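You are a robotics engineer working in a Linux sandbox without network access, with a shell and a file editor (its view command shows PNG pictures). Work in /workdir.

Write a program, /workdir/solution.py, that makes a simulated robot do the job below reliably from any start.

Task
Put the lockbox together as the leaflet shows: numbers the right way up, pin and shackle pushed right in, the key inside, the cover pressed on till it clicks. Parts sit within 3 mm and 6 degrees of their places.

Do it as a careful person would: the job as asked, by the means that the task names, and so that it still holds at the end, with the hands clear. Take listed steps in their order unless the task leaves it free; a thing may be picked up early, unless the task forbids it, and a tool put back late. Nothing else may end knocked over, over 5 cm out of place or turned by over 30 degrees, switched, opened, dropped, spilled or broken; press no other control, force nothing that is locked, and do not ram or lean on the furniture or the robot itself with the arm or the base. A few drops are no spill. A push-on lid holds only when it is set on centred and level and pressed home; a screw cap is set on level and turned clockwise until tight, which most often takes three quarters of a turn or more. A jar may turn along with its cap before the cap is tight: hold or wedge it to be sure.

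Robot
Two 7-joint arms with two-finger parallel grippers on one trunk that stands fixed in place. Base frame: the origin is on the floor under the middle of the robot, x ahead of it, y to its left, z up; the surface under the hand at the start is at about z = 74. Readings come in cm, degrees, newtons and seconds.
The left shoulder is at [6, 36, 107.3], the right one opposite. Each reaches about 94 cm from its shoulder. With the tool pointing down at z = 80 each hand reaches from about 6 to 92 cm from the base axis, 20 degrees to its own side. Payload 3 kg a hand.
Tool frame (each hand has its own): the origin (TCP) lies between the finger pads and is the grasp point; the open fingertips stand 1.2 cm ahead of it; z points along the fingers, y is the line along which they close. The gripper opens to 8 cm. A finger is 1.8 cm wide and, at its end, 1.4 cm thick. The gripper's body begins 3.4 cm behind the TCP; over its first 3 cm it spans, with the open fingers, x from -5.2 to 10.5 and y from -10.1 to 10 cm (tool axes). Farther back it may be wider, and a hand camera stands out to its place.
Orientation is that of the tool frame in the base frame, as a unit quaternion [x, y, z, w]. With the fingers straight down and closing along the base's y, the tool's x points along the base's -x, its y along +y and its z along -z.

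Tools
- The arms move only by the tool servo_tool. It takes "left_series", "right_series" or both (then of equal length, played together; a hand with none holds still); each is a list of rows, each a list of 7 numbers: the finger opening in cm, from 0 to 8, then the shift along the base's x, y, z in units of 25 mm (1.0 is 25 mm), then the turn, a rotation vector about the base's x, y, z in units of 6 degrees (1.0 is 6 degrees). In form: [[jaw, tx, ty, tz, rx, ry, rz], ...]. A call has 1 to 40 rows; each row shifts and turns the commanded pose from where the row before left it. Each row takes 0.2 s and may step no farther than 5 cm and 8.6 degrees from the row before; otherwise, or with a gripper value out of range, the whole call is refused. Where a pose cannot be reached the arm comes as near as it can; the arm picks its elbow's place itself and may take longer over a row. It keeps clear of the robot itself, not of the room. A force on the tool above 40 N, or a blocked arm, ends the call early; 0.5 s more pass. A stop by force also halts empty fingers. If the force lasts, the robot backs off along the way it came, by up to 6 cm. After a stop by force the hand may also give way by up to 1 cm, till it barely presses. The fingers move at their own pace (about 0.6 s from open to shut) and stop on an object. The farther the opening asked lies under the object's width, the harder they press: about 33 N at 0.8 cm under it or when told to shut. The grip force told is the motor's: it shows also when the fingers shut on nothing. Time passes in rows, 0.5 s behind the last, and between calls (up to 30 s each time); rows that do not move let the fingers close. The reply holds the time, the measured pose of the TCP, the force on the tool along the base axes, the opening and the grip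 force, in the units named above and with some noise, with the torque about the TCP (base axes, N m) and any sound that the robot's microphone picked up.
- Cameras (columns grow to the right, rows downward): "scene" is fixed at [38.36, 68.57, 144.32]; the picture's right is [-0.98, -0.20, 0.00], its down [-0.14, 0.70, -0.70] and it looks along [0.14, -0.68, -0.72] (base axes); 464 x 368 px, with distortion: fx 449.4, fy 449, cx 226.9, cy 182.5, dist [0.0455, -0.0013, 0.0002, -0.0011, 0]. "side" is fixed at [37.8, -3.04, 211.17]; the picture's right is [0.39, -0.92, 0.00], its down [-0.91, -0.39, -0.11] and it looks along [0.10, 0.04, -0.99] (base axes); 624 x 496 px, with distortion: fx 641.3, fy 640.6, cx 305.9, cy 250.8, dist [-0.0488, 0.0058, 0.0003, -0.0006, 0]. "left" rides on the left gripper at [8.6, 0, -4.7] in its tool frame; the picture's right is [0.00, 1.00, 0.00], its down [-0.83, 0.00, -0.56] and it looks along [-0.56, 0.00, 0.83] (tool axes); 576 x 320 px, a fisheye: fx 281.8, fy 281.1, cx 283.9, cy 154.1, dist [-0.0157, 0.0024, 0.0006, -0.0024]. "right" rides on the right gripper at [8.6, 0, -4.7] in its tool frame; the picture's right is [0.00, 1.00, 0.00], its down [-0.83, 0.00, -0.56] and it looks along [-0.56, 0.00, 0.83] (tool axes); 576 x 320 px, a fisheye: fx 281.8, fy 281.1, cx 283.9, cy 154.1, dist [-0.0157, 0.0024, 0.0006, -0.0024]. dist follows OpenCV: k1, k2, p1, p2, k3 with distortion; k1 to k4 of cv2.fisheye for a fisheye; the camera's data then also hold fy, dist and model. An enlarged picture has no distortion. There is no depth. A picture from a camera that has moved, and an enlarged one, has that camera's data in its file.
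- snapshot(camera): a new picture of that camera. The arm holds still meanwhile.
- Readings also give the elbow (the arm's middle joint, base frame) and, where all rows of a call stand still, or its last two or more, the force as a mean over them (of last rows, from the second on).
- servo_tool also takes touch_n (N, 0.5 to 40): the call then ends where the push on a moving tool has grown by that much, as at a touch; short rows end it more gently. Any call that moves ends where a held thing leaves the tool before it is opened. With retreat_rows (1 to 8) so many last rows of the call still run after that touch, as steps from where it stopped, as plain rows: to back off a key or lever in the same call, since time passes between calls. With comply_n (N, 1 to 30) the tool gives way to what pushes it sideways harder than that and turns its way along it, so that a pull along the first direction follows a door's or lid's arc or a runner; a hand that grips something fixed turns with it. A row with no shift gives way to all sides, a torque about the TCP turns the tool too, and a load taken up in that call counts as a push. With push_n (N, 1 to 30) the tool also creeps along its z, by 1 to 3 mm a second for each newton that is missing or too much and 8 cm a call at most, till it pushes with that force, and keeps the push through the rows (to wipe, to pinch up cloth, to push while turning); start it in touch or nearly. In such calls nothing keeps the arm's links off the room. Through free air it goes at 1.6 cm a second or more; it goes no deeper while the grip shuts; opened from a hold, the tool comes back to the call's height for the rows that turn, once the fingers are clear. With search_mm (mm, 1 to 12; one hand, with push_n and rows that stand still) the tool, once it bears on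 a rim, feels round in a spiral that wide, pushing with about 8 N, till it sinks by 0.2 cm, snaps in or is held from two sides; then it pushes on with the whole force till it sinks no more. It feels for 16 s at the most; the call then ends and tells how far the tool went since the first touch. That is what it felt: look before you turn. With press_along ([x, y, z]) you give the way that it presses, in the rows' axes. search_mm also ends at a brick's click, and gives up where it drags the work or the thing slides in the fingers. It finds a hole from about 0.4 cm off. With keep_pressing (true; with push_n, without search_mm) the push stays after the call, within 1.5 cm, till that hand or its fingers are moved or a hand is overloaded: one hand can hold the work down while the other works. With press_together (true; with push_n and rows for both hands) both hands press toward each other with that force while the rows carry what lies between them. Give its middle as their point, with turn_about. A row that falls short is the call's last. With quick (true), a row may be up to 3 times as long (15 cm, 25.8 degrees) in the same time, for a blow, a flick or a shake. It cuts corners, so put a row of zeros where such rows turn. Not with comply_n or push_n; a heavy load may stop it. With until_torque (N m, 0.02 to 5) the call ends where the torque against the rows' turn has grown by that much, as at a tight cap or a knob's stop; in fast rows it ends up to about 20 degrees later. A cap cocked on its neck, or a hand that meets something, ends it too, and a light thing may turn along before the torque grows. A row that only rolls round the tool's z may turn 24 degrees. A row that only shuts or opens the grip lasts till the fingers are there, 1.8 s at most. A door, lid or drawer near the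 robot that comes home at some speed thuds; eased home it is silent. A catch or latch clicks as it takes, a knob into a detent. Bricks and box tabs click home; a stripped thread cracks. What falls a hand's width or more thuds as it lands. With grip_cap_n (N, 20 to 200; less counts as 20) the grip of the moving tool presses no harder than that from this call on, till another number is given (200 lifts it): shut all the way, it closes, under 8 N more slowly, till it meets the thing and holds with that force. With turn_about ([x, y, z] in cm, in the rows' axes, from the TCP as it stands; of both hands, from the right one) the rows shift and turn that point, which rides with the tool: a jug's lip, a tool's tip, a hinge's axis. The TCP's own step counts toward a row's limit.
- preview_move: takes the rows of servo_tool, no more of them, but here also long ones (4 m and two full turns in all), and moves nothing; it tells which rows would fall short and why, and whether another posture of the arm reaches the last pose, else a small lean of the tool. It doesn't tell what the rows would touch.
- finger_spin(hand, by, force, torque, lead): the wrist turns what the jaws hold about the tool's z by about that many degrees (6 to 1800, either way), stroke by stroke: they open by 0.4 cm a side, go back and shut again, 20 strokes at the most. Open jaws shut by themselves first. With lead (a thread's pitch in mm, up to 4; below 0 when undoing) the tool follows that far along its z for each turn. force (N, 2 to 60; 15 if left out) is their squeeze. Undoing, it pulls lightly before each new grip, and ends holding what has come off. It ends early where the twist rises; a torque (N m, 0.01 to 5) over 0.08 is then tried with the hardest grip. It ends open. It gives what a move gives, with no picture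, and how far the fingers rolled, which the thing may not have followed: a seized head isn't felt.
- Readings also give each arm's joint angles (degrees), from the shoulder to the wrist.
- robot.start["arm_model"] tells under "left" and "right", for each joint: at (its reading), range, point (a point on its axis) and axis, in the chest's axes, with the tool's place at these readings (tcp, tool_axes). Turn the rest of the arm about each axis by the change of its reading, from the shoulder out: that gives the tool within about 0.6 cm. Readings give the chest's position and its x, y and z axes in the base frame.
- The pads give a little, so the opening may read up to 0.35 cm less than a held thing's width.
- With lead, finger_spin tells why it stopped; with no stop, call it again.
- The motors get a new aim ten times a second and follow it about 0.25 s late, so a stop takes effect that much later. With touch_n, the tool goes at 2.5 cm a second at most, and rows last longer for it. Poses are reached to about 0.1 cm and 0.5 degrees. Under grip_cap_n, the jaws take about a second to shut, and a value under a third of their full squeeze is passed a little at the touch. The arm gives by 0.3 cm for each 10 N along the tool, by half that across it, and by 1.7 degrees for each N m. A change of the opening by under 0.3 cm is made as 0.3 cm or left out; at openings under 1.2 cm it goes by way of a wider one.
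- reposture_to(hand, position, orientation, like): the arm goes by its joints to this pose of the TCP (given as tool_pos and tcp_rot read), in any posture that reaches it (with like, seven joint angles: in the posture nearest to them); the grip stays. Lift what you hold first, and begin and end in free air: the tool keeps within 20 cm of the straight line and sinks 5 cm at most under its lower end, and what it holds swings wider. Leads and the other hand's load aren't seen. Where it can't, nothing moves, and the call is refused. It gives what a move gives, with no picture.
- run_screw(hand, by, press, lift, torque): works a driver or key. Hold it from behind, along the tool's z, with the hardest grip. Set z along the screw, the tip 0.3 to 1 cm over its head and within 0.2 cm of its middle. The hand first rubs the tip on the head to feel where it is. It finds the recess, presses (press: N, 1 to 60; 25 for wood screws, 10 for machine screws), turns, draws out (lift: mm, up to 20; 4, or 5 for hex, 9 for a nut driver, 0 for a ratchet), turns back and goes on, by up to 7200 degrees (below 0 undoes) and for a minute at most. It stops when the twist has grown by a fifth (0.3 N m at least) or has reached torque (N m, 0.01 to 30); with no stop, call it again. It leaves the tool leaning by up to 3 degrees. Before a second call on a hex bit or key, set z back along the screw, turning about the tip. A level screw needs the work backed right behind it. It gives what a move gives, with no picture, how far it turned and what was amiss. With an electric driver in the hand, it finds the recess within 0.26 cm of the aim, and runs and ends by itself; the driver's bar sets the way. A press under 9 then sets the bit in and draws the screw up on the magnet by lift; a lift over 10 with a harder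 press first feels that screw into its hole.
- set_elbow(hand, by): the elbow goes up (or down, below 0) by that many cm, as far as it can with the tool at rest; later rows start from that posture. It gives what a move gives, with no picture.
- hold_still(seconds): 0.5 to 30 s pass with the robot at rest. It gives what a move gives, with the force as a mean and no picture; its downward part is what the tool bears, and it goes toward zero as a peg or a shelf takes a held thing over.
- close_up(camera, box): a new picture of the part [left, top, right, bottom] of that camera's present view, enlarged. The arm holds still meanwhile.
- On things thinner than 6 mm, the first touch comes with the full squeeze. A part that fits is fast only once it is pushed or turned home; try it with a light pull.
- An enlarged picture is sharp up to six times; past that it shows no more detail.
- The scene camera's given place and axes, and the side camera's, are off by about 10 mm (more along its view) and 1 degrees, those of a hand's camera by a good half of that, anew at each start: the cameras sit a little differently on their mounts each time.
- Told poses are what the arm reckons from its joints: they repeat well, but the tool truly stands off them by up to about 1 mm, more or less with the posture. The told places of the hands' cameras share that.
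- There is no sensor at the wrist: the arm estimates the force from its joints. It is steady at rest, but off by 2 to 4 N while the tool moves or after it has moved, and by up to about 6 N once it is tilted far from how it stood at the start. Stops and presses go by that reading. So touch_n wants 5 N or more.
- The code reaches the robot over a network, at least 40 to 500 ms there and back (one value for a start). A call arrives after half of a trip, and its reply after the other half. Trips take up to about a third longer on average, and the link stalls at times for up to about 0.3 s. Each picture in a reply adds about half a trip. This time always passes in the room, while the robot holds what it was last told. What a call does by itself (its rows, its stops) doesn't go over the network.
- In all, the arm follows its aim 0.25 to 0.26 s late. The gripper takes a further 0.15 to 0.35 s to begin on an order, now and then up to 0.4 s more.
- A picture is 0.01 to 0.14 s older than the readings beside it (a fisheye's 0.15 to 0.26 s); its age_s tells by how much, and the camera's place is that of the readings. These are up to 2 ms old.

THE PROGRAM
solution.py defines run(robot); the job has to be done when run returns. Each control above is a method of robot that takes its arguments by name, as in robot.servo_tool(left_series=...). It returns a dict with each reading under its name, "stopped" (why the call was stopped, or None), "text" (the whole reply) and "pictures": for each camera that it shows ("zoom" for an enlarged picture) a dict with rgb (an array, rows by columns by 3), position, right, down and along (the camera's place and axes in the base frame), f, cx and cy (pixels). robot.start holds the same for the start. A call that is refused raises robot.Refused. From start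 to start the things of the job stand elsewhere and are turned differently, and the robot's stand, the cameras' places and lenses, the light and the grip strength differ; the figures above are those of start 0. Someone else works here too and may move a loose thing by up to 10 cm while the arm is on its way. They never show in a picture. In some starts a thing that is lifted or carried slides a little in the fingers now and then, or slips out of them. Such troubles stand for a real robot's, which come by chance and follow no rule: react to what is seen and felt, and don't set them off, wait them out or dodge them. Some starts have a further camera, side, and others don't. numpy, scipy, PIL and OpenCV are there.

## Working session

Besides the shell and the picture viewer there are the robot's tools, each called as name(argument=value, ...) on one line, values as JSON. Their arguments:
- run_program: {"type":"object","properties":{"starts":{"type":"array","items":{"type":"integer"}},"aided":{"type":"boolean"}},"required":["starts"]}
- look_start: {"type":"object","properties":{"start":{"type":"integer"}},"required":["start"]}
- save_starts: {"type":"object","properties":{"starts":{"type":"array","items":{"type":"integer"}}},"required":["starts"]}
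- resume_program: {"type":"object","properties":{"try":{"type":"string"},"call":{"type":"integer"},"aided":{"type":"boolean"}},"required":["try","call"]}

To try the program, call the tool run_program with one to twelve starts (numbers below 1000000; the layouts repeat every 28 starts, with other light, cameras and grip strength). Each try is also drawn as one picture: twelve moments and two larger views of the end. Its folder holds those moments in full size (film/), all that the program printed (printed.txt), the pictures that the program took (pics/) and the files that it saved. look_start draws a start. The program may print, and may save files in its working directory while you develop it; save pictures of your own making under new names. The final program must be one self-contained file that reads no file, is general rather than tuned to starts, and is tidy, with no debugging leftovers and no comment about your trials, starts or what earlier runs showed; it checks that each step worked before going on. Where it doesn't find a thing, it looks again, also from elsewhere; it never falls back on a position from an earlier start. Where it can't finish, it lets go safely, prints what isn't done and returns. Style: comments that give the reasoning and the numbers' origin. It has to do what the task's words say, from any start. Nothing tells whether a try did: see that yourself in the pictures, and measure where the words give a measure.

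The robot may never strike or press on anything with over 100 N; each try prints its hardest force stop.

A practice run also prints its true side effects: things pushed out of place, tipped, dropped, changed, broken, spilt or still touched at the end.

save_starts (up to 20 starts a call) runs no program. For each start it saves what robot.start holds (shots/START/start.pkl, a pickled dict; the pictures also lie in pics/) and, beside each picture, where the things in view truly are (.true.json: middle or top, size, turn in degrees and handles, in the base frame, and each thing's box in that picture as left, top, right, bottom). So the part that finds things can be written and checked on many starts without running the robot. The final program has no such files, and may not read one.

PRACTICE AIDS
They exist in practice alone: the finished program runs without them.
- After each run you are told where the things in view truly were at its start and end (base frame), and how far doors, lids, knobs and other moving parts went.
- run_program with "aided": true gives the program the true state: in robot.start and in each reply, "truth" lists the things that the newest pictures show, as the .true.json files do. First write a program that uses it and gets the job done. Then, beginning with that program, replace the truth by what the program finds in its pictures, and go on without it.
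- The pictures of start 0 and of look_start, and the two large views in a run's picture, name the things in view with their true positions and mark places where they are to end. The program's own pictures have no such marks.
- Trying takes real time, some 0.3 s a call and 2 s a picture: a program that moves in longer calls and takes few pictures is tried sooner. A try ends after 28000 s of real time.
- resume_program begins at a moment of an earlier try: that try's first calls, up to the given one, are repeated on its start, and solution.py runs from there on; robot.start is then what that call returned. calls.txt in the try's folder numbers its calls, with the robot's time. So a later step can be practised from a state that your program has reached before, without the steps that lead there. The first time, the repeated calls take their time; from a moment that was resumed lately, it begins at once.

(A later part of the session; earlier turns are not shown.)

View /workdir/v/m.png

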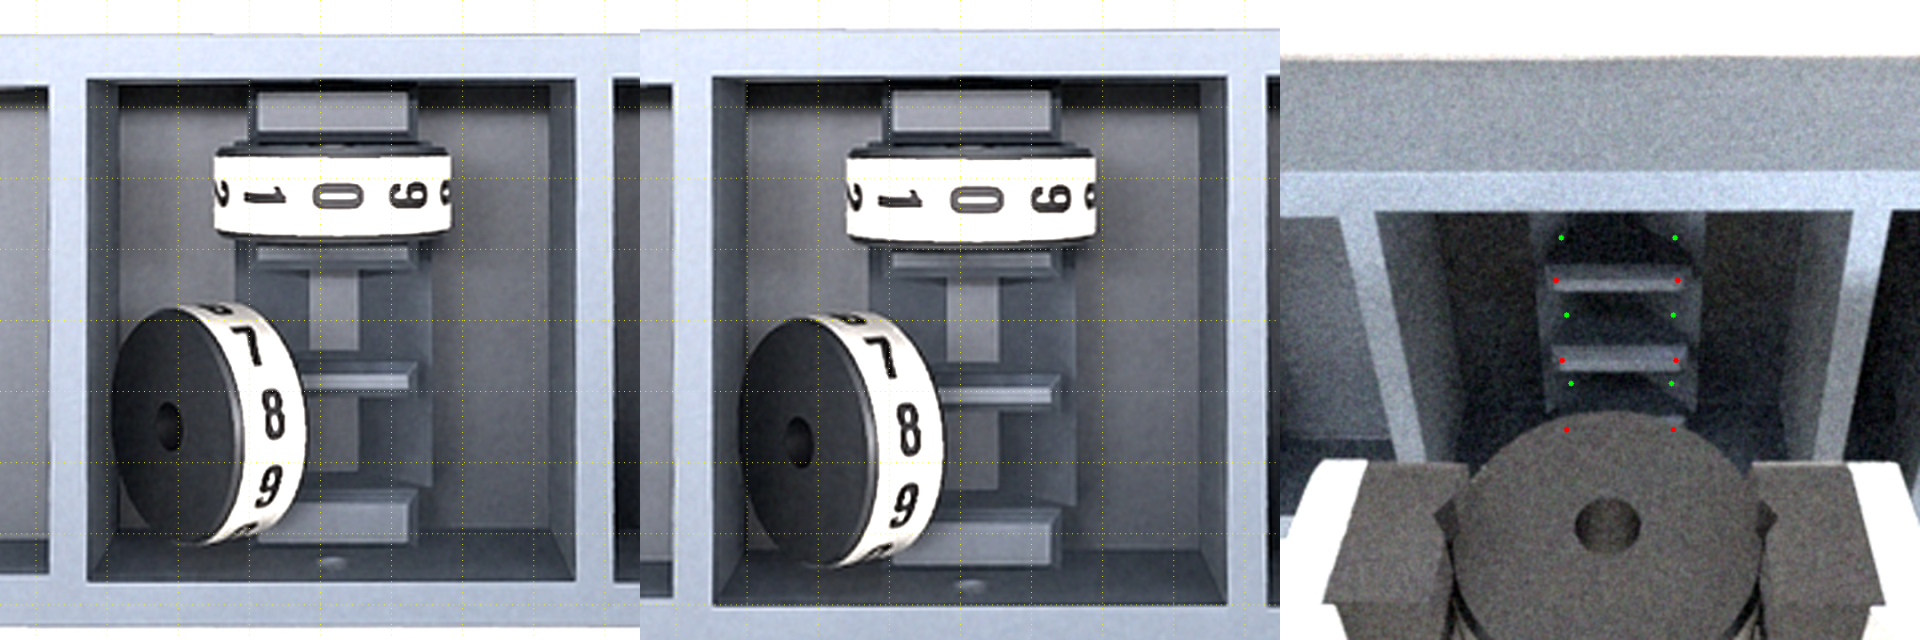

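```bash
cd /workdir; ls; wc -l src/*; cat build.sh; cat src/10_geom.py src/20_view.py
```

```text
__pycache__
base.py
build.sh
c1.py
c2.py
c3.py
c4.py
d1.py
d2.py
d3.py
d4.py
d5.py
d6.py
dbg.py
dev.py
exp.py
exp_a.py
exp_b.py
exp_c.py
exp_d.py
exp_e.py
exp_f.py
geo0.py
lay.py
m0.py
m1.py
m2.py
m3.py
m4.py
m5.py
m6.py
mont.py
p1.py
pics
runs
s1.py
s2.py
s3.py
s4.py
shots
solution.py
src
start0
t1.py
t2.py
v
xlib.py
   74 src/10_geom.py
  260 src/20_view.py
  169 src/30_parts.py
  166 src/40_arm.py
  235 src/50_find.py
  167 src/60_scene.py
  216 src/70_plan.py
  352 src/80_job.py
 1639 total
#!/bin/bash
# usage: build.sh [extra files appended]
cd /workdir; cat src/[0-8]*.py "$@" > solution.py; python3 -m py_compile solution.py && wc -l solution.py
import functools
import math
from collections import namedtuple
from dataclasses import dataclass, replace

import cv2
import numpy as np
from scipy import ndimage
from scipy.spatial.transform import Rotation

# ---------------------------------------------------------------------------
# Poses: 4 x 4 matrices, cm and degrees
# ---------------------------------------------------------------------------

X, Y, Z = np.eye(3)


def unit(v):
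    v = np.asarray(v, float)
    return v / np.maximum(np.linalg.norm(v, axis=-1, keepdims=True), 1e-12)


def pose(place=(0, 0, 0), axes=np.eye(3)):
    T = np.eye(4)
    T[:3, :3], T[:3, 3] = axes, place
    return T


def shift(x, y, z):
    return pose((x, y, z))


def turn(axis, degrees=1.0):
    return pose(axes=Rotation.from_rotvec(np.asarray(axis, float) * degrees, degrees=True).as_matrix())


def inverse(T):
    return pose(-T[:3, :3].T @ T[:3, 3], T[:3, :3].T)


def carry(T, points):
    return np.asarray(points, float) @ T[:3, :3].T + T[:3, 3]


def rotation_vector(T):
    return Rotation.from_matrix(T[:3, :3]).as_rotvec(degrees=True)


def as_pose(six):
    """Pose from a shift (cm) and a rotation vector (degrees)."""
    return pose(six[:3]) @ turn(six[3:])


def as_six(T):
    return np.r_[T[:3, 3], rotation_vector(T)]


def yaw_of(T):
    return math.degrees(math.atan2(T[1, 0], T[0, 0]))


def gap(A, B):
    """Distance and angle between two poses."""
    return np.linalg.norm(A[:3, 3] - B[:3, 3]), np.linalg.norm(rotation_vector(inverse(A) @ B))


def between(A, B, share):
    """The pose that lies this share of the straight way from A to B."""
    return pose(A[:3, 3] + share * (B[:3, 3] - A[:3, 3]),
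                (turn(rotation_vector(B @ inverse(A)), share) @ A)[:3, :3])


def raised(T, by):
    return shift(0, 0, by) @ T


# ---------------------------------------------------------------------------
# Pictures, and fitting a part's edges to them
# ---------------------------------------------------------------------------

# A hand's camera in its tool's frame, as the robot tells it; it truly sits some millimetres off.
MOUNT = shift(8.58, 0, -4.765) @ turn(Y, -34.2) @ turn(Z, 90)


class View:
    """An enlarged (hence undistorted) picture and the pose of its camera."""

    def __init__(self, picture, correction=np.eye(4)):
        self.rgb = picture["rgb"]
        self.f, self.centre = picture["f"], np.array([picture["cx"], picture["cy"]])
        u, _, vt = np.linalg.svd(np.array([picture["right"], picture["down"], picture["along"]]).T)
        self.told = pose(picture["position"], u @ vt)
        self.camera = self.told @ correction
        self.tool = self.told @ inverse(MOUNT)
        self.channels = {}

    @property
    def eye(self):
        return self.camera[:3, 3]

    def project(self, points):
        seen = carry(inverse(self.camera), points)
        return seen[..., :2] / np.maximum(seen[..., 2:], 1e-3) * self.f + self.centre

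    def rays(self, pixels):
        flat = (np.asarray(pixels, float) - self.centre) / self.f
        return unit(np.concatenate([flat, np.ones_like(flat[..., :1])], -1) @ self.camera[:3, :3].T)

    def on_level(self, pixels, z):
        rays = self.rays(pixels)
        return self.eye + rays * ((z - self.eye[2]) / rays[..., 2:])

    def channel(self, name):
        """A picture in which the part is dark. Logarithms make a step independent of the light."""
        if name not in self.channels:
            logs = np.log(cv2.GaussianBlur(self.rgb.astype(np.float32), (0, 0), 0.9) + 20)
            self.channels[name] = logs @ np.float32(CHANNELS[name])
        return self.channels[name]

    def slopes(self, name, sigma):
        """A channel's slopes, downward and across, after a blur of about sigma pixels."""
        sigma = 1.2 ** round(math.log(max(sigma, 1.0), 1.2))
        if (name, sigma) not in self.channels:
            self.channels[name, sigma] = np.gradient(cv2.GaussianBlur(self.channel(name), (0, 0), sigma) * sigma)
        return self.channels[name, sigma]

    def holds(self, pixels):
        return ((pixels >= 0) & (pixels <= np.subtract(self.rgb.shape[1::-1], 1))).all(-1)

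    def sample(self, image, pixels):
        return ndimage.map_coordinates(image, [pixels[..., 1], pixels[..., 0]], order=1, cval=np.nan)


# Weights of log red, green and blue.
CHANNELS = {"grey": (1 / 3, 1 / 3, 1 / 3), "slate": (1.3, 0.0, -0.3), "brass": (-0.4, -0.6, 1.0),
            "steel": (1.0, 0.0, -1.0), "warm": (-1.0, 0.0, 1.0), "red": (-1.0, 1.0, 0.0)}

# Samples of a part's edges: points, their tangents, and vectors toward the darker side
# (zero where either side may be the darker one).
Edges = namedtuple("Edges", "points along inward")


def join(*edges):
    return Edges(*(np.concatenate(column) for column in zip(*edges)))


def select(edges, keep):
    return Edges(*(column[keep] for column in edges))


def line(a, b, inward, spacing=0.25):
    a, b = np.array(a, float), np.array(b, float)
    length = np.linalg.norm(b - a)
    # The ends are left out: the picture is blurred round a corner.
    margin = min(0.12 / length, 0.2)
    shares = np.linspace(margin, 1 - margin, max(3, int(length / spacing)))[:, None]
    ones = np.ones_like(shares)
    return Edges(a + shares * (b - a), ones * (b - a) / length, ones * np.asarray(inward, float))


def opening(x0, x1, y0, y1, z, dark=1.0):
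    """The rim of a rectangular opening in a level face."""
    return join(line((x0, y0, z), (x1, y0, z), Y * dark), line((x0, y1, z), (x1, y1, z), -Y * dark),
                line((x0, y0, z), (x0, y1, z), X * dark), line((x1, y0, z), (x1, y1, z), -X * dark))


def box_outline(low, high, eye):
    """The edges of a dark box at which a face that the eye sees meets one that it doesn't."""
    corners = np.array([low, high], float)
    seen = np.array([eye < corners[0], eye > corners[1]])
    found = []
    for k in range(3):
        i, j = (k + 1) % 3, (k + 2) % 3
        for side_i, side_j in np.ndindex(2, 2):
            if seen[side_i, i] != seen[side_j, j]:
                ends = corners.copy()
                ends[:, i], ends[:, j] = corners[side_i, i], corners[side_j, j]
                found.append(line(*ends, corners.mean(0) - ends.mean(0)))
    return join(*found)


def rod_outline(axis, along, radius, eye, dark=1.0):
    """Both outlines of a round rod, given points on its axis and its direction there."""
    along = np.broadcast_to(along, axis.shape)
    sight = eye - axis
    sight -= along * (sight * along).sum(1, keepdims=True)
    lean = radius / np.linalg.norm(sight, axis=1, keepdims=True)
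    sides = [unit(sight) * lean + sign * np.cross(along, unit(sight)) * np.sqrt(1 - lean ** 2)
             for sign in (1, -1)]
    return join(*(Edges(axis + radius * side, along, -side * dark) for side in sides))


def ring(x, radius, count=48):
    """A circle round the x axis; inward points to its middle."""
    angle = np.linspace(0, 2 * np.pi, count, endpoint=False)[:, None]
    out = np.cos(angle) * Y + np.sin(angle) * Z
    return Edges(x * X + radius * out, np.cross(X, out), -out)


def placed(T, edges):
    return Edges(carry(T, edges.points), edges.along @ T[:3, :3].T, edges.inward @ T[:3, :3].T)


def facing(edges, eye):
    """How squarely the eye looks at the outer side of each edge, from -1 to 1."""
    return -(unit(eye - edges.points) * edges.inward).sum(1)


def behind_box(points, eye, low, high):
    """Which points a box hides from the eye."""
    way = eye - points
    way = np.where(abs(way) < 1e-9, 1e-9, way)
    a, b = (np.asarray(low) - points) / way, (np.asarray(high) - points) / way
    enter, leave = np.minimum(a, b).max(-1), np.maximum(a, b).min(-1)
    return (enter < leave) & (leave > 0) & (enter < 1)


Trace = namedtuple("Trace", "points pixels normals signed")


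def trace(model, T, view, screens):
    """Where a model's visible edges lie in a view; screens are posed boxes that hide things."""
    edges = model(carry(inverse(T), view.eye))
    points = carry(T, edges.points)
    shown = np.ones(len(points), bool)
    for S, low, high in screens:
        shown &= ~behind_box(carry(inverse(S), points), carry(inverse(S), view.eye), low, high)
    edges, points = select(edges, shown), points[shown]
    pixels = view.project(points)
    normals = unit(view.project(carry(T, edges.points + 0.01 * edges.along)) - pixels)[:, ::-1] * (1, -1)
    darker = (normals * (view.project(carry(T, edges.points + 0.01 * edges.inward)) - pixels)).sum(1)
    return Trace(points, pixels, normals * np.where(darker > 0, -1, 1)[:, None], edges.inward.any(1))


def find_edges(view, channel, traced, reach):
    """For each traced point: how many pixels along its normal the best edge lies, and its slope."""
    steps = np.arange(-reach - 2, reach + 3)
    tangents = traced.normals[:, ::-1] * (1, -1)
    grid = (traced.pixels[:, None, None] + traced.normals[:, None, None] * steps[:, None, None]
            + tangents[:, None, None] * np.array([-3, -1.5, 0, 1.5, 3])[:, None])
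    profile = view.sample(view.channel(channel), grid).mean(2)
    slope = (profile[:, 2:] - profile[:, :-2]) / 2
    inside = np.isfinite(slope).all(1)
    slope = np.nan_to_num(np.where(traced.signed[:, None], slope, abs(slope)))
    a, b, c = slope[:, :-2], slope[:, 1:-1], slope[:, 2:]
    # The root keeps a strong edge farther off from outbidding a clear one close by.
    merit = np.sqrt(np.maximum(b, 0)) * ((b >= a) & (b >= c)) * (1 - 0.6 * (steps[2:-2] / reach) ** 2)
    rows, best = np.arange(len(merit)), merit.argmax(1)
    a, b, c = a[rows, best], b[rows, best], c[rows, best]
    offset = steps[2:-2][best] + np.clip(0.5 * (a - c) / np.minimum(a - 2 * b + c, -1e-9), -0.5, 0.5)
    return offset, np.where(merit[rows, best] > 0, b, 0), inside


FAINTEST_EDGE = 0.012  # slope of the log picture per pixel; the grain stays under half of this

Fit = namedtuple("Fit", "T score information", defaults=[None])


def fit(models, T, views, spread, channel="grey", reach=0.3, screens=(), prior=None):
    """Moves a part's pose T till its edges lie on those of the views.

    models gives the part's edges for an eye (one for all views, or one each). spread tells how far
    the part may be from the prior, along and about its own axes. reach (cm) is how far off an edge
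    is looked for at first. The score is the share of the edges in view that were found in place.
    """
    models = models if isinstance(models, list) else [models] * len(views)
    prior = T if prior is None else prior
    stiffness = np.diag(1 / np.asarray(spread, float) ** 2)
    for share in (1, 1, 0.7, 0.5, 0.3, 0.15, 0, 0):
        rows, misses, trusts, widths, count = [], [], [], [], 0
        for model, view in zip(models, views):
            traced = trace(model, T, view, screens)
            seen = carry(inverse(view.camera), traced.points)
            if not len(seen):
                continue
            pixels = int(np.clip(share * reach * view.f / max(np.median(seen[:, 2]), 1), 3, 60))
            offset, slope, inside = find_edges(view, channel, traced, pixels)
            # How an edge's pixel moves along its normal when its point moves, in the part's axes.
            pull = np.c_[traced.normals, -(traced.normals * seen[:, :2]).sum(1) / seen[:, 2]]
            pull = (pull * view.f / seen[:, 2:]) @ (inverse(T) @ view.camera)[:3, :3].T
            lever = np.cross(carry(inverse(T), traced.points), pull) * math.radians(1)
            good = inside & (slope > FAINTEST_EDGE)
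            count += inside.sum()
            rows.append(np.c_[pull, lever][good])
            misses.append(offset[good])
            trusts.append(np.minimum(slope[good] / (3 * FAINTEST_EDGE), 1))
            widths.append(np.full(good.sum(), pixels / 3))
        if count < 12:
            return Fit(T, 0.0)
        rows, misses, trusts, widths = (np.concatenate(v) for v in (rows, misses, trusts, widths))
        step, away = np.zeros(6), as_six(inverse(prior) @ T)
        for _ in range(6):
            weights = trusts / (1 + ((misses - rows @ step) / widths) ** 2) ** 2 / (2 * widths) ** 2
            information = rows.T @ (rows * weights[:, None]) + stiffness
            step = np.linalg.solve(information, rows.T @ (misses * weights) - stiffness @ away)
        T = T @ as_pose(step)
        score = (abs(misses - rows @ step) < 1.5).sum() / count
    return Fit(T, score, information)


def merits(models, T, views, moves, channel="grey", blur=0.15, screens=()):
    """For each pose T @ move: how well the part's edges meet the blurred edges of the views (-1 to 1)."""
    models = models if isinstance(models, list) else [models] * len(views)
    poses, merit = T @ moves, np.zeros(len(moves))
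    for model, view in zip(models, views):
        traced = trace(model, T, view, screens)
        keep = slice(None, None, 1 + len(traced.points) // 120)
        own = carry(inverse(T), traced.points[keep])
        down, across = view.slopes(channel, blur * view.f / np.linalg.norm(view.eye - T[:3, 3]))
        for first in range(0, len(poses), 4000):
            batch = poses[first:first + 4000]
            pixels = np.rint(view.project(own @ batch[:, :3, :3].transpose(0, 2, 1) + batch[:, None, :3, 3]))
            inside = view.holds(pixels)
            u, v = np.where(inside[..., None], pixels, 0).astype(int).transpose(2, 0, 1)
            slope = across[v, u] * traced.normals[keep, 0] + down[v, u] * traced.normals[keep, 1]
            slope = np.where(traced.signed[keep], slope, abs(slope))
            # Saturating the slope counts edges rather than their contrast.
            merit[first:first + 4000] += (np.tanh(slope / 0.12) * inside).sum(1) / max(len(own), 1)
    return merit / len(views)


def search(models, T, views, moves, channel="grey", blur=0.15, screens=()):
    merit = merits(models, T, views, moves, channel, blur, screens)
    return Fit(T @ moves[merit.argmax()], merit.max())


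def grid(*ranges):
    """All poses with each of the six numbers taken from its range, given as (half width, step)."""
    axes = [np.arange(-round(r[0] / r[1]), round(r[0] / r[1]) + 1) * r[1] if r else [0] for r in ranges]
    six = np.stack(np.meshgrid(*axes, indexing="ij"), -1).reshape(-1, 6).astype(float)
    moves = np.tile(np.eye(4), (len(six), 1, 1))
    moves[:, :3, :3] = Rotation.from_rotvec(six[:, 3:], degrees=True).as_matrix()
    moves[:, :3, 3] = six[:, :3]
    return moves
```

```bash
cd /workdir; cat src/30_parts.py src/40_arm.py
```

```text
# ---------------------------------------------------------------------------
# The parts' shapes (cm), measured in enlarged pictures. In the finished box all their frames
# lie as the case's does: x toward the pin's head, y toward the shackle, z up.
# ---------------------------------------------------------------------------

@dataclass(frozen=True, eq=False)
class Part:
    name: str
    edges: object  # eye -> Edges, both in the part's frame
    channel: str  # the picture in which it is dark
    low: tuple  # two corners of the box round it
    high: tuple


AXLE = np.array([0.0, 0.2, -0.89])  # on the line of the pin; the case's origin is the middle of its top
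CRADLES = (-1.8, 0.0, 1.8)
LEAFLET_SLOPE = 60.0
LEG = 2.21  # the shackle's legs and their holes lie this far from the middle


def case_edges(eye):
    """The outline (without the feet), and the rims of key pocket, wheel compartment and slot."""
    return join(box_outline((-3.9, -7.2, -3.63), (3.9, 7.2, 0), eye), opening(-3.2, 3.2, -6.7, -3.51, 0),
                opening(-3.29, 3.29, -3.0, 3.4, 0), opening(-3.29, 3.29, 3.93, 5.2, 0))


def wheel_edges(eye):
    """The white band's borders, and the black faces' outlines."""
    near = np.sign(eye[0])
    found = []
    for side in (1, -1):
        border = ring(side * 0.49, 1.595, 60)
        found.append(select(border._replace(inward=border.inward * 0 + side * X), facing(border, eye) > 0.25))
    front, back = ring(near * 0.595, 1.545, 60), ring(-near * 0.595, 1.545, 60)
    if abs(unit(eye)[0]) > 0.1:
        found.append(select(front, facing(front, eye) < -0.15))
    return join(*found, select(back, facing(back, eye) > 0.25))


def pin_edges(eye):
    found = [rod_outline(np.linspace(-4.0, 2.3, 25)[:, None] * X, X, 0.233, eye),
             rod_outline(np.linspace(3.2, 4.35, 8)[:, None] * X, X, 0.62, eye),
             Edges(np.tile(-4.48 * X, (3, 1)), np.tile(unit(np.cross(X, eye)), (3, 1)), np.tile(X, (3, 1)))]
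    for x, side in ((3.07, -1), (4.54, 1)):
        rim = ring(x, 0.62, 32)
        outline = facing(rim, eye) * np.sign(side * (x - eye[0])) > 0.2
        found.append(select(rim._replace(inward=rim.inward * 0 - side * X), outline))
    return join(*found)


def shackle_edges(eye):
    """The bow, and the legs with their necks and knobs."""
    angle = np.radians(np.linspace(10, 170, 24))[:, None]
    out = np.cos(angle) * X + np.sin(angle) * Y
    found = [rod_outline(1.9 * Y + LEG * out, np.cross(Z, out), 0.39, eye)]
    for x in (LEG, -LEG):
        found += [rod_outline(x * X + np.linspace(-3.1, 1.6, 20)[:, None] * Y, Y, 0.39, eye),
                  rod_outline(x * X + np.linspace(-3.85, -3.6, 3)[:, None] * Y, Y, 0.25, eye)]
        knob = np.array([x, -4.3, 0])
        sight = unit(eye - knob)
        ahead = unit(sight * sight[1] - Y)
        angle = np.radians(np.linspace(-90, 90, 13))[:, None]
        out = np.cos(angle) * ahead + np.sin(angle) * np.cross(ahead, sight)
        found.append(Edges(knob + 0.39 * out, np.cross(sight, out), -out))
    return join(*found)


def key_edges(eye):
    """The red head, a square with round corners and 0.86 cm high under its bevels, and the blade."""
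    found = []
    for quarter in range(4):
        side = join(line((1.26, -0.65, 0), (1.26, 0.65, 0), -X, 0.15),
                    placed(shift(0.65, 0.65, 0) @ turn(Y, -90), select(ring(0, 0.61, 16), slice(13, 16))))
        found.append(placed(shift(-1.56, 0, 0) @ turn(Z, 90 * quarter), side))
    head = join(*found)
    head = select(head, (head.points[:, 0] < -0.4) | (abs(head.points[:, 1]) > 0.5))
    head = head._replace(points=head.points - 0.43 * np.sign(facing(head, eye))[:, None] * Z)
    return join(head, line((0.3, -0.45, 0), (2.3, -0.45, 0), Y, 0.12), line((0.3, 0.35, 0), (2.3, 0.35, 0), -Y))


def cover_edges(eye):
    """The plate, its three windows and the straight strokes of the word KEYS."""
    top = 0.35
    found = [box_outline((-3.89, -7.2, 0), (3.89, 7.2, top), eye)]
    for x in CRADLES:
        # Of a window's wall that the eye sees, it is the lower edge that stands out.
        for side in (1, -1):
            wall = x + side * 0.76
            z = top * (side * (eye[0] - wall) > 0)
            found.append(line((wall, -1.34, z), (wall, 1.73, z), side * X))
        z = top * (eye[1] > 1.73)
        found.append(line((x - 0.76, 1.73, z), (x + 0.76, 1.73, z), Y))
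    for a, b, inward in (((-2.14, -5.82), (-2.14, -4.65), -X), ((-0.96, -5.82), (-0.96, -4.65), -X),
                         ((-0.96, -5.82), (-0.04, -5.82), -Y), ((-0.96, -4.65), (-0.04, -4.65), Y),
                         ((0.44, -5.82), (0.44, -5.35), -X), ((0.75, -5.82), (0.75, -5.35), X)):
        found.append(line((*a, top), (*b, top), inward, 0.11))
    return join(*found)


def leaflet_edges(eye):
    """The leaflet's lower edge and its three darkest drawings; the origin is under the middle of that edge."""
    found = [line((-21, 0.5, 0), (21, 0.5, 0), -Y, 1.5)]
    for drawing in (((-19.5, 18.6), (-12.1, 16.4), (-10.6, 19.1), (-10.6, 20.6), (-17.3, 22.6), (-19.6, 20)),
                    ((0.6, 6.5), (6.5, 4.9), (7.9, 7.3), (7.8, 9), (2.6, 10.3), (0.6, 8.4)),
                    ((10.5, 5.6), (16.9, 5.6), (16.9, 9.1), (10.5, 9.1))):
        outline = np.c_[drawing, np.zeros(len(drawing))]
        found += [line(a, b, np.cross(Z, b - a), 0.8) for a, b in zip(outline, np.roll(outline, -1, 0))]
    return placed(turn(X, LEAFLET_SLOPE), join(*found))


CASE = Part("case", case_edges, "slate", (-3.9, -7.2, -3.8), (3.9, 7.2, 0))
WHEEL = Part("wheel", wheel_edges, "grey", (-0.6, -1.55, -1.55), (0.6, 1.55, 1.55))
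PIN = Part("pin", pin_edges, "brass", (-4.55, -0.65, -0.65), (4.55, 0.65, 0.65))
SHACKLE = Part("shackle", shackle_edges, "grey", (-2.65, -4.65, -0.4), (2.65, 4.5, 0.4))
KEY = Part("key", key_edges, "warm", (-2.8, -1.3, -0.5), (2.8, 1.3, 0.5))
COVER = Part("cover", cover_edges, "slate", (-3.9, -7.2, -1.5), (3.9, 7.2, 1.55))
LEAFLET = Part("leaflet", leaflet_edges, "grey", (-21, 0, 0), (21, 19.5, 26.5))


def corners(T, low, high, margin=0.0):
    ends = np.array([np.subtract(low, margin), np.add(high, margin)])
    return carry(T, [ends[index, range(3)] for index in np.ndindex(2, 2, 2)])


def pad_edges(width):
    """The black finger pads' edges on the camera's side, in the tool's frame."""
    found = []
    for side in (1, -1):
        def corner(x, y, z):
            return x, side * (width / 2 + y), z
        found += [line(corner(0.93, 0.2, 0.957), corner(0.93, 0.935, 0.957), -Z, 0.06),
                  line(corner(0.93, 0.935, 0.957), corner(0.93, 0.935, -0.595), -side * Y, 0.1),
                  line(corner(0.93, 0.805, -0.595), corner(-0.76, 0.805, -0.595), -side * Y, 0.1),
                  line(corner(-0.76, 0.805, -0.595), corner(-0.76, 0.2, -0.595), X, 0.06)]
    return lambda eye: join(*found)


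TIP = 1.27  # the fingertips touch things this far ahead of the TCP
# The hand's body, its camera, the box at its back and the wrist, in the tool's frame.
HAND_BOXES = (((-3.1, -10.1, -10), (3.1, 10.1, -3.4)), ((3, -1.6, -9), (10.6, 1.6, -4.4)),
              ((-5.3, -3, -8.2), (-3, 3, -4.6)), ((-4.6, -4.6, -22), (4.6, 4.6, -10)))


def finger_boxes(width):
    """Both fingers at an opening: 1.8 by 1.45 cm at the end, and thicker toward the hand."""
    return [((-half, min(ys), back), (half, max(ys), front))
            for half, thick, back, front in ((0.9, 1.45, -0.6, TIP), (1.0, 2.0, -1.8, -0.6), (1.1, 2.7, -3.4, -1.8))
            for ys in (np.array([width / 2, width / 2 + thick]) * side for side in (1, -1))]


def skin(boxes, spacing):
    """Points all over the faces of some boxes."""
    points = []
    for low, high in boxes:
        axes = [np.linspace(a, b, 2 + int((b - a) / spacing)) for a, b in zip(low, high)]
        for k in range(3):
            faces = axes[:k] + [axes[k][[0, -1]]] + axes[k + 1:]
            points.append(np.stack(np.meshgrid(*faces), -1).reshape(-1, 3))
    return np.concatenate(points)


HAND_POINTS = skin(HAND_BOXES, 1.4)


@functools.cache
def finger_points(width):
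    return skin(finger_boxes(width), 0.6)


# ---------------------------------------------------------------------------
# One arm and its camera
# ---------------------------------------------------------------------------

DOWN = turn(Y, 180)  # fingers down, closing along the base's y, camera on the robot's side
ROW_CM, ROW_DEGREES, MOST_ROWS = 2.5, 6.0, 40  # units and length of a servo_tool call


class Trouble(Exception):
    """A step did not go as it should."""


def hand_pose(place, yaw, pitch=0.0):
    """Fingers down, turned by yaw; a positive pitch leans the wrist away from the camera's side."""
    return pose(place) @ turn(Z, yaw) @ turn(Y, pitch) @ DOWN


def lean_and_yaw(T):
    """Splits a tool's orientation into a lean from the vertical and a turn about it."""
    axis = np.cross(-Z, T[:3, 2])
    lean = unit(axis) * math.degrees(math.atan2(np.linalg.norm(axis), -T[2, 2]))
    return lean, yaw_of(turn(lean, -1) @ T @ DOWN)


class Arm:
    def __init__(self, robot, name):
        self.robot, self.name = robot, name
        self.side = 1 if name == "left" else -1
        start = robot.start
        self.shoulder = np.add(start["chest position"], start["arm_model"][name]["point"][0])
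        self.lens = start["pictures"][name]
        self.correction = np.eye(4)  # from the camera's told pose to its true one
        # The camera's told pose has more digits than the tool's, so it is the one that counts,
        # and the tool's readings are set off to agree with it.
        self.offset = np.zeros(3)
        self.read(start)
        self.offset = View(self.lens).tool[:3, 3] - self.T[:3, 3]
        self.read(start)
        self.jaw = float(np.clip(self.width, 0, 8))
        self.standby = hand_pose((33, 46 * self.side, 104), 0)  # beside the work, out of the other arm's way

    def read(self, reply):
        mine = {key[len(self.name) + 1:]: v for key, v in reply.items() if key.startswith(self.name + "_")}
        self.T = pose(mine["tool_pos"] + self.offset, Rotation.from_quat(mine["tcp_rot"]).as_matrix())
        self.width, self.force = mine["width"], np.array(mine["force"])
        self.reply = reply

    # --- moving

    def wind(self, T):
        """About where the last joint stands at a pose; it goes from -119 to 209 on this scale."""
        x, y = T[:2, 3] - self.shoulder[:2]
        return (self.side * (math.degrees(math.atan2(y, x)) - lean_and_yaw(T)[1]) + 135) % 360 - 135

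    def stretch(self, T):
        """Distance from the shoulder to the wrist, which lies 21 cm behind the TCP and 8.8 cm aside."""
        flange = T[:3, 3] - 21 * T[:3, 2] - self.shoulder
        return np.linalg.norm(flange - 8.8 * unit(flange - T[:3, 2] * (flange @ T[:3, 2])))

    def comfortable(self, T):
        # Upper arm and forearm are 71.9 cm long together.
        return -107 < self.wind(T) < 197 and 24 < self.stretch(T) < 70.5

    def path(self, A, B, step):
        """Poses along the straight way from A to B, turning the way that the last joint allows."""
        (lean_a, yaw_a), (lean_b, yaw_b) = lean_and_yaw(A), lean_and_yaw(B)
        rough = self.side * (self.wind(A) - self.wind(B))
        spin = (yaw_b - yaw_a - rough + 180) % 360 - 180 + rough
        count = max(1, math.ceil(gap(A, B)[0] / step),
                    math.ceil((abs(spin) + np.linalg.norm(lean_b - lean_a)) / min(8.0, 4 * step)))
        return [pose(A[:3, 3] + s * (B[:3, 3] - A[:3, 3])) @ turn(lean_a + s * (lean_b - lean_a))
                @ turn(Z, yaw_a + s * spin) @ DOWN for s in np.arange(1, count + 1) / count]

    def through(self, goals, step):
        poses = [self.T]
        for goal in goals:
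            poses += self.path(poses[-1], goal, step)
        return poses

    def rows(self, poses):
        return [[self.jaw, *((B[:3, 3] - A[:3, 3]) / ROW_CM).tolist(),
                 *(rotation_vector(B @ inverse(A)) / ROW_DEGREES).tolist()]
                for A, B in zip(poses, poses[1:])]

    def reaches(self, *goals):
        """Whether the robot expects to get through these poses, the other arm standing as it does."""
        poses = self.through(goals, 4.0)
        poses = poses[:-1:math.ceil(len(poses) / (MOST_ROWS - 1))] + poses[-1:]
        try:
            return "fall short" not in self.robot.preview_move(**{self.name + "_series": self.rows(poses)})["text"]
        except self.robot.Refused:
            return False

    def send(self, rows, **options):
        """Runs the rows and tells why they were stopped, if they were."""
        for first in range(0, len(rows), MOST_ROWS):
            series = {self.name + "_series": rows[first:first + MOST_ROWS]}
            self.read(self.robot.servo_tool(**series, **options))
            if self.reply["stopped"]:
                break
        return self.reply["stopped"]

    def move(self, *goals, step=4.0, **options):
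        # The still row at the end lets the arm catch up before it is read.
        return self.send(self.rows(self.through(goals, step) + [goals[-1]]), **options)

    def go(self, *goals, step=4.0):
        """Moves through free air and ends exactly at the last goal."""
        stopped = self.move(*goals, step=step)
        for _ in range(2):
            distance, angle = gap(self.T, goals[-1])
            if stopped or (distance < 0.05 and angle < 0.3):
                break
            stopped = self.move(goals[-1], step=min(step, 1.0))
        if stopped or gap(self.T, goals[-1])[0] > 0.5:
            raise Trouble(f"the {self.name} hand didn't get where it was sent ({stopped or 'out of reach'})")

    def set_jaw(self, width, **options):
        self.jaw = float(width)
        self.send(self.rows([self.T] * 3), **options)

    # --- looking

    def fingers(self):
        return [(self.T, *box) for box in finger_boxes(self.width)]

    def look(self, points):
        """An enlarged picture that shows these points, as far as the camera sees them."""
        seen = carry(inverse(self.T @ MOUNT @ self.correction), points)
        off_axis = np.arctan2(np.linalg.norm(seen[:, :2], axis=1), seen[:, 2])
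        pixels = unit(seen[:, :2]) * off_axis[:, None] * self.lens["f"] + (self.lens["cx"], self.lens["cy"])
        size = np.array(self.lens["rgb"].shape[1::-1])
        # An enlargement is sharp up to six times, so a smaller box gains nothing.
        half = np.clip(np.ptp(pixels, axis=0) / 2, size[0] / 12, 170)
        half = np.minimum(half, size / 2)
        middle = np.clip((pixels.min(0) + pixels.max(0)) / 2, half, size - half)
        return self.look_in(np.r_[middle - half, middle + half])

    def look_in(self, box):
        reply = self.robot.close_up(camera=self.name, box=[int(v) for v in box])
        view = View(reply["pictures"]["zoom"], self.correction)
        self.T = view.tool
        return view

    def calibrate(self):
        """Finds the camera's true place in the hand from the finger pads, seen at two openings."""
        views, models, pads = [], [], None
        for width in (8.0, 2.5):
            self.set_jaw(width)
            for side in (1, -1):
                view = self.look(corners(self.T @ shift(0, side * (width / 2 + 0.6), 0), -np.ones(3), np.ones(3), 0.7))
                view.camera = MOUNT
                views.append(view)
                models.append(pad_edges(self.width))
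        rough = search(models, np.eye(4), views, grid((1.8, 0.15), (1.5, 0.15), (1.8, 0.15), 0, 0, 0), blur=0.12).T
        pads = fit(models, rough, views, (1, 1, 1, 0.6, 0.6, 0.6), reach=0.15)
        pads = fit(models, pads.T, views, (1, 1, 1, 0.6, 0.6, 0.6), reach=0.05, prior=rough)
        self.correction = inverse(pads.T @ MOUNT) @ MOUNT
        return pads.score

    def aimed(self, target, distance, yaw, pitch=0.0):
        """The tool's pose that has the target in the middle of the picture."""
        T = hand_pose((0, 0, 0), yaw, pitch)
        return pose(target - carry(T @ MOUNT, Z * distance)) @ T
```

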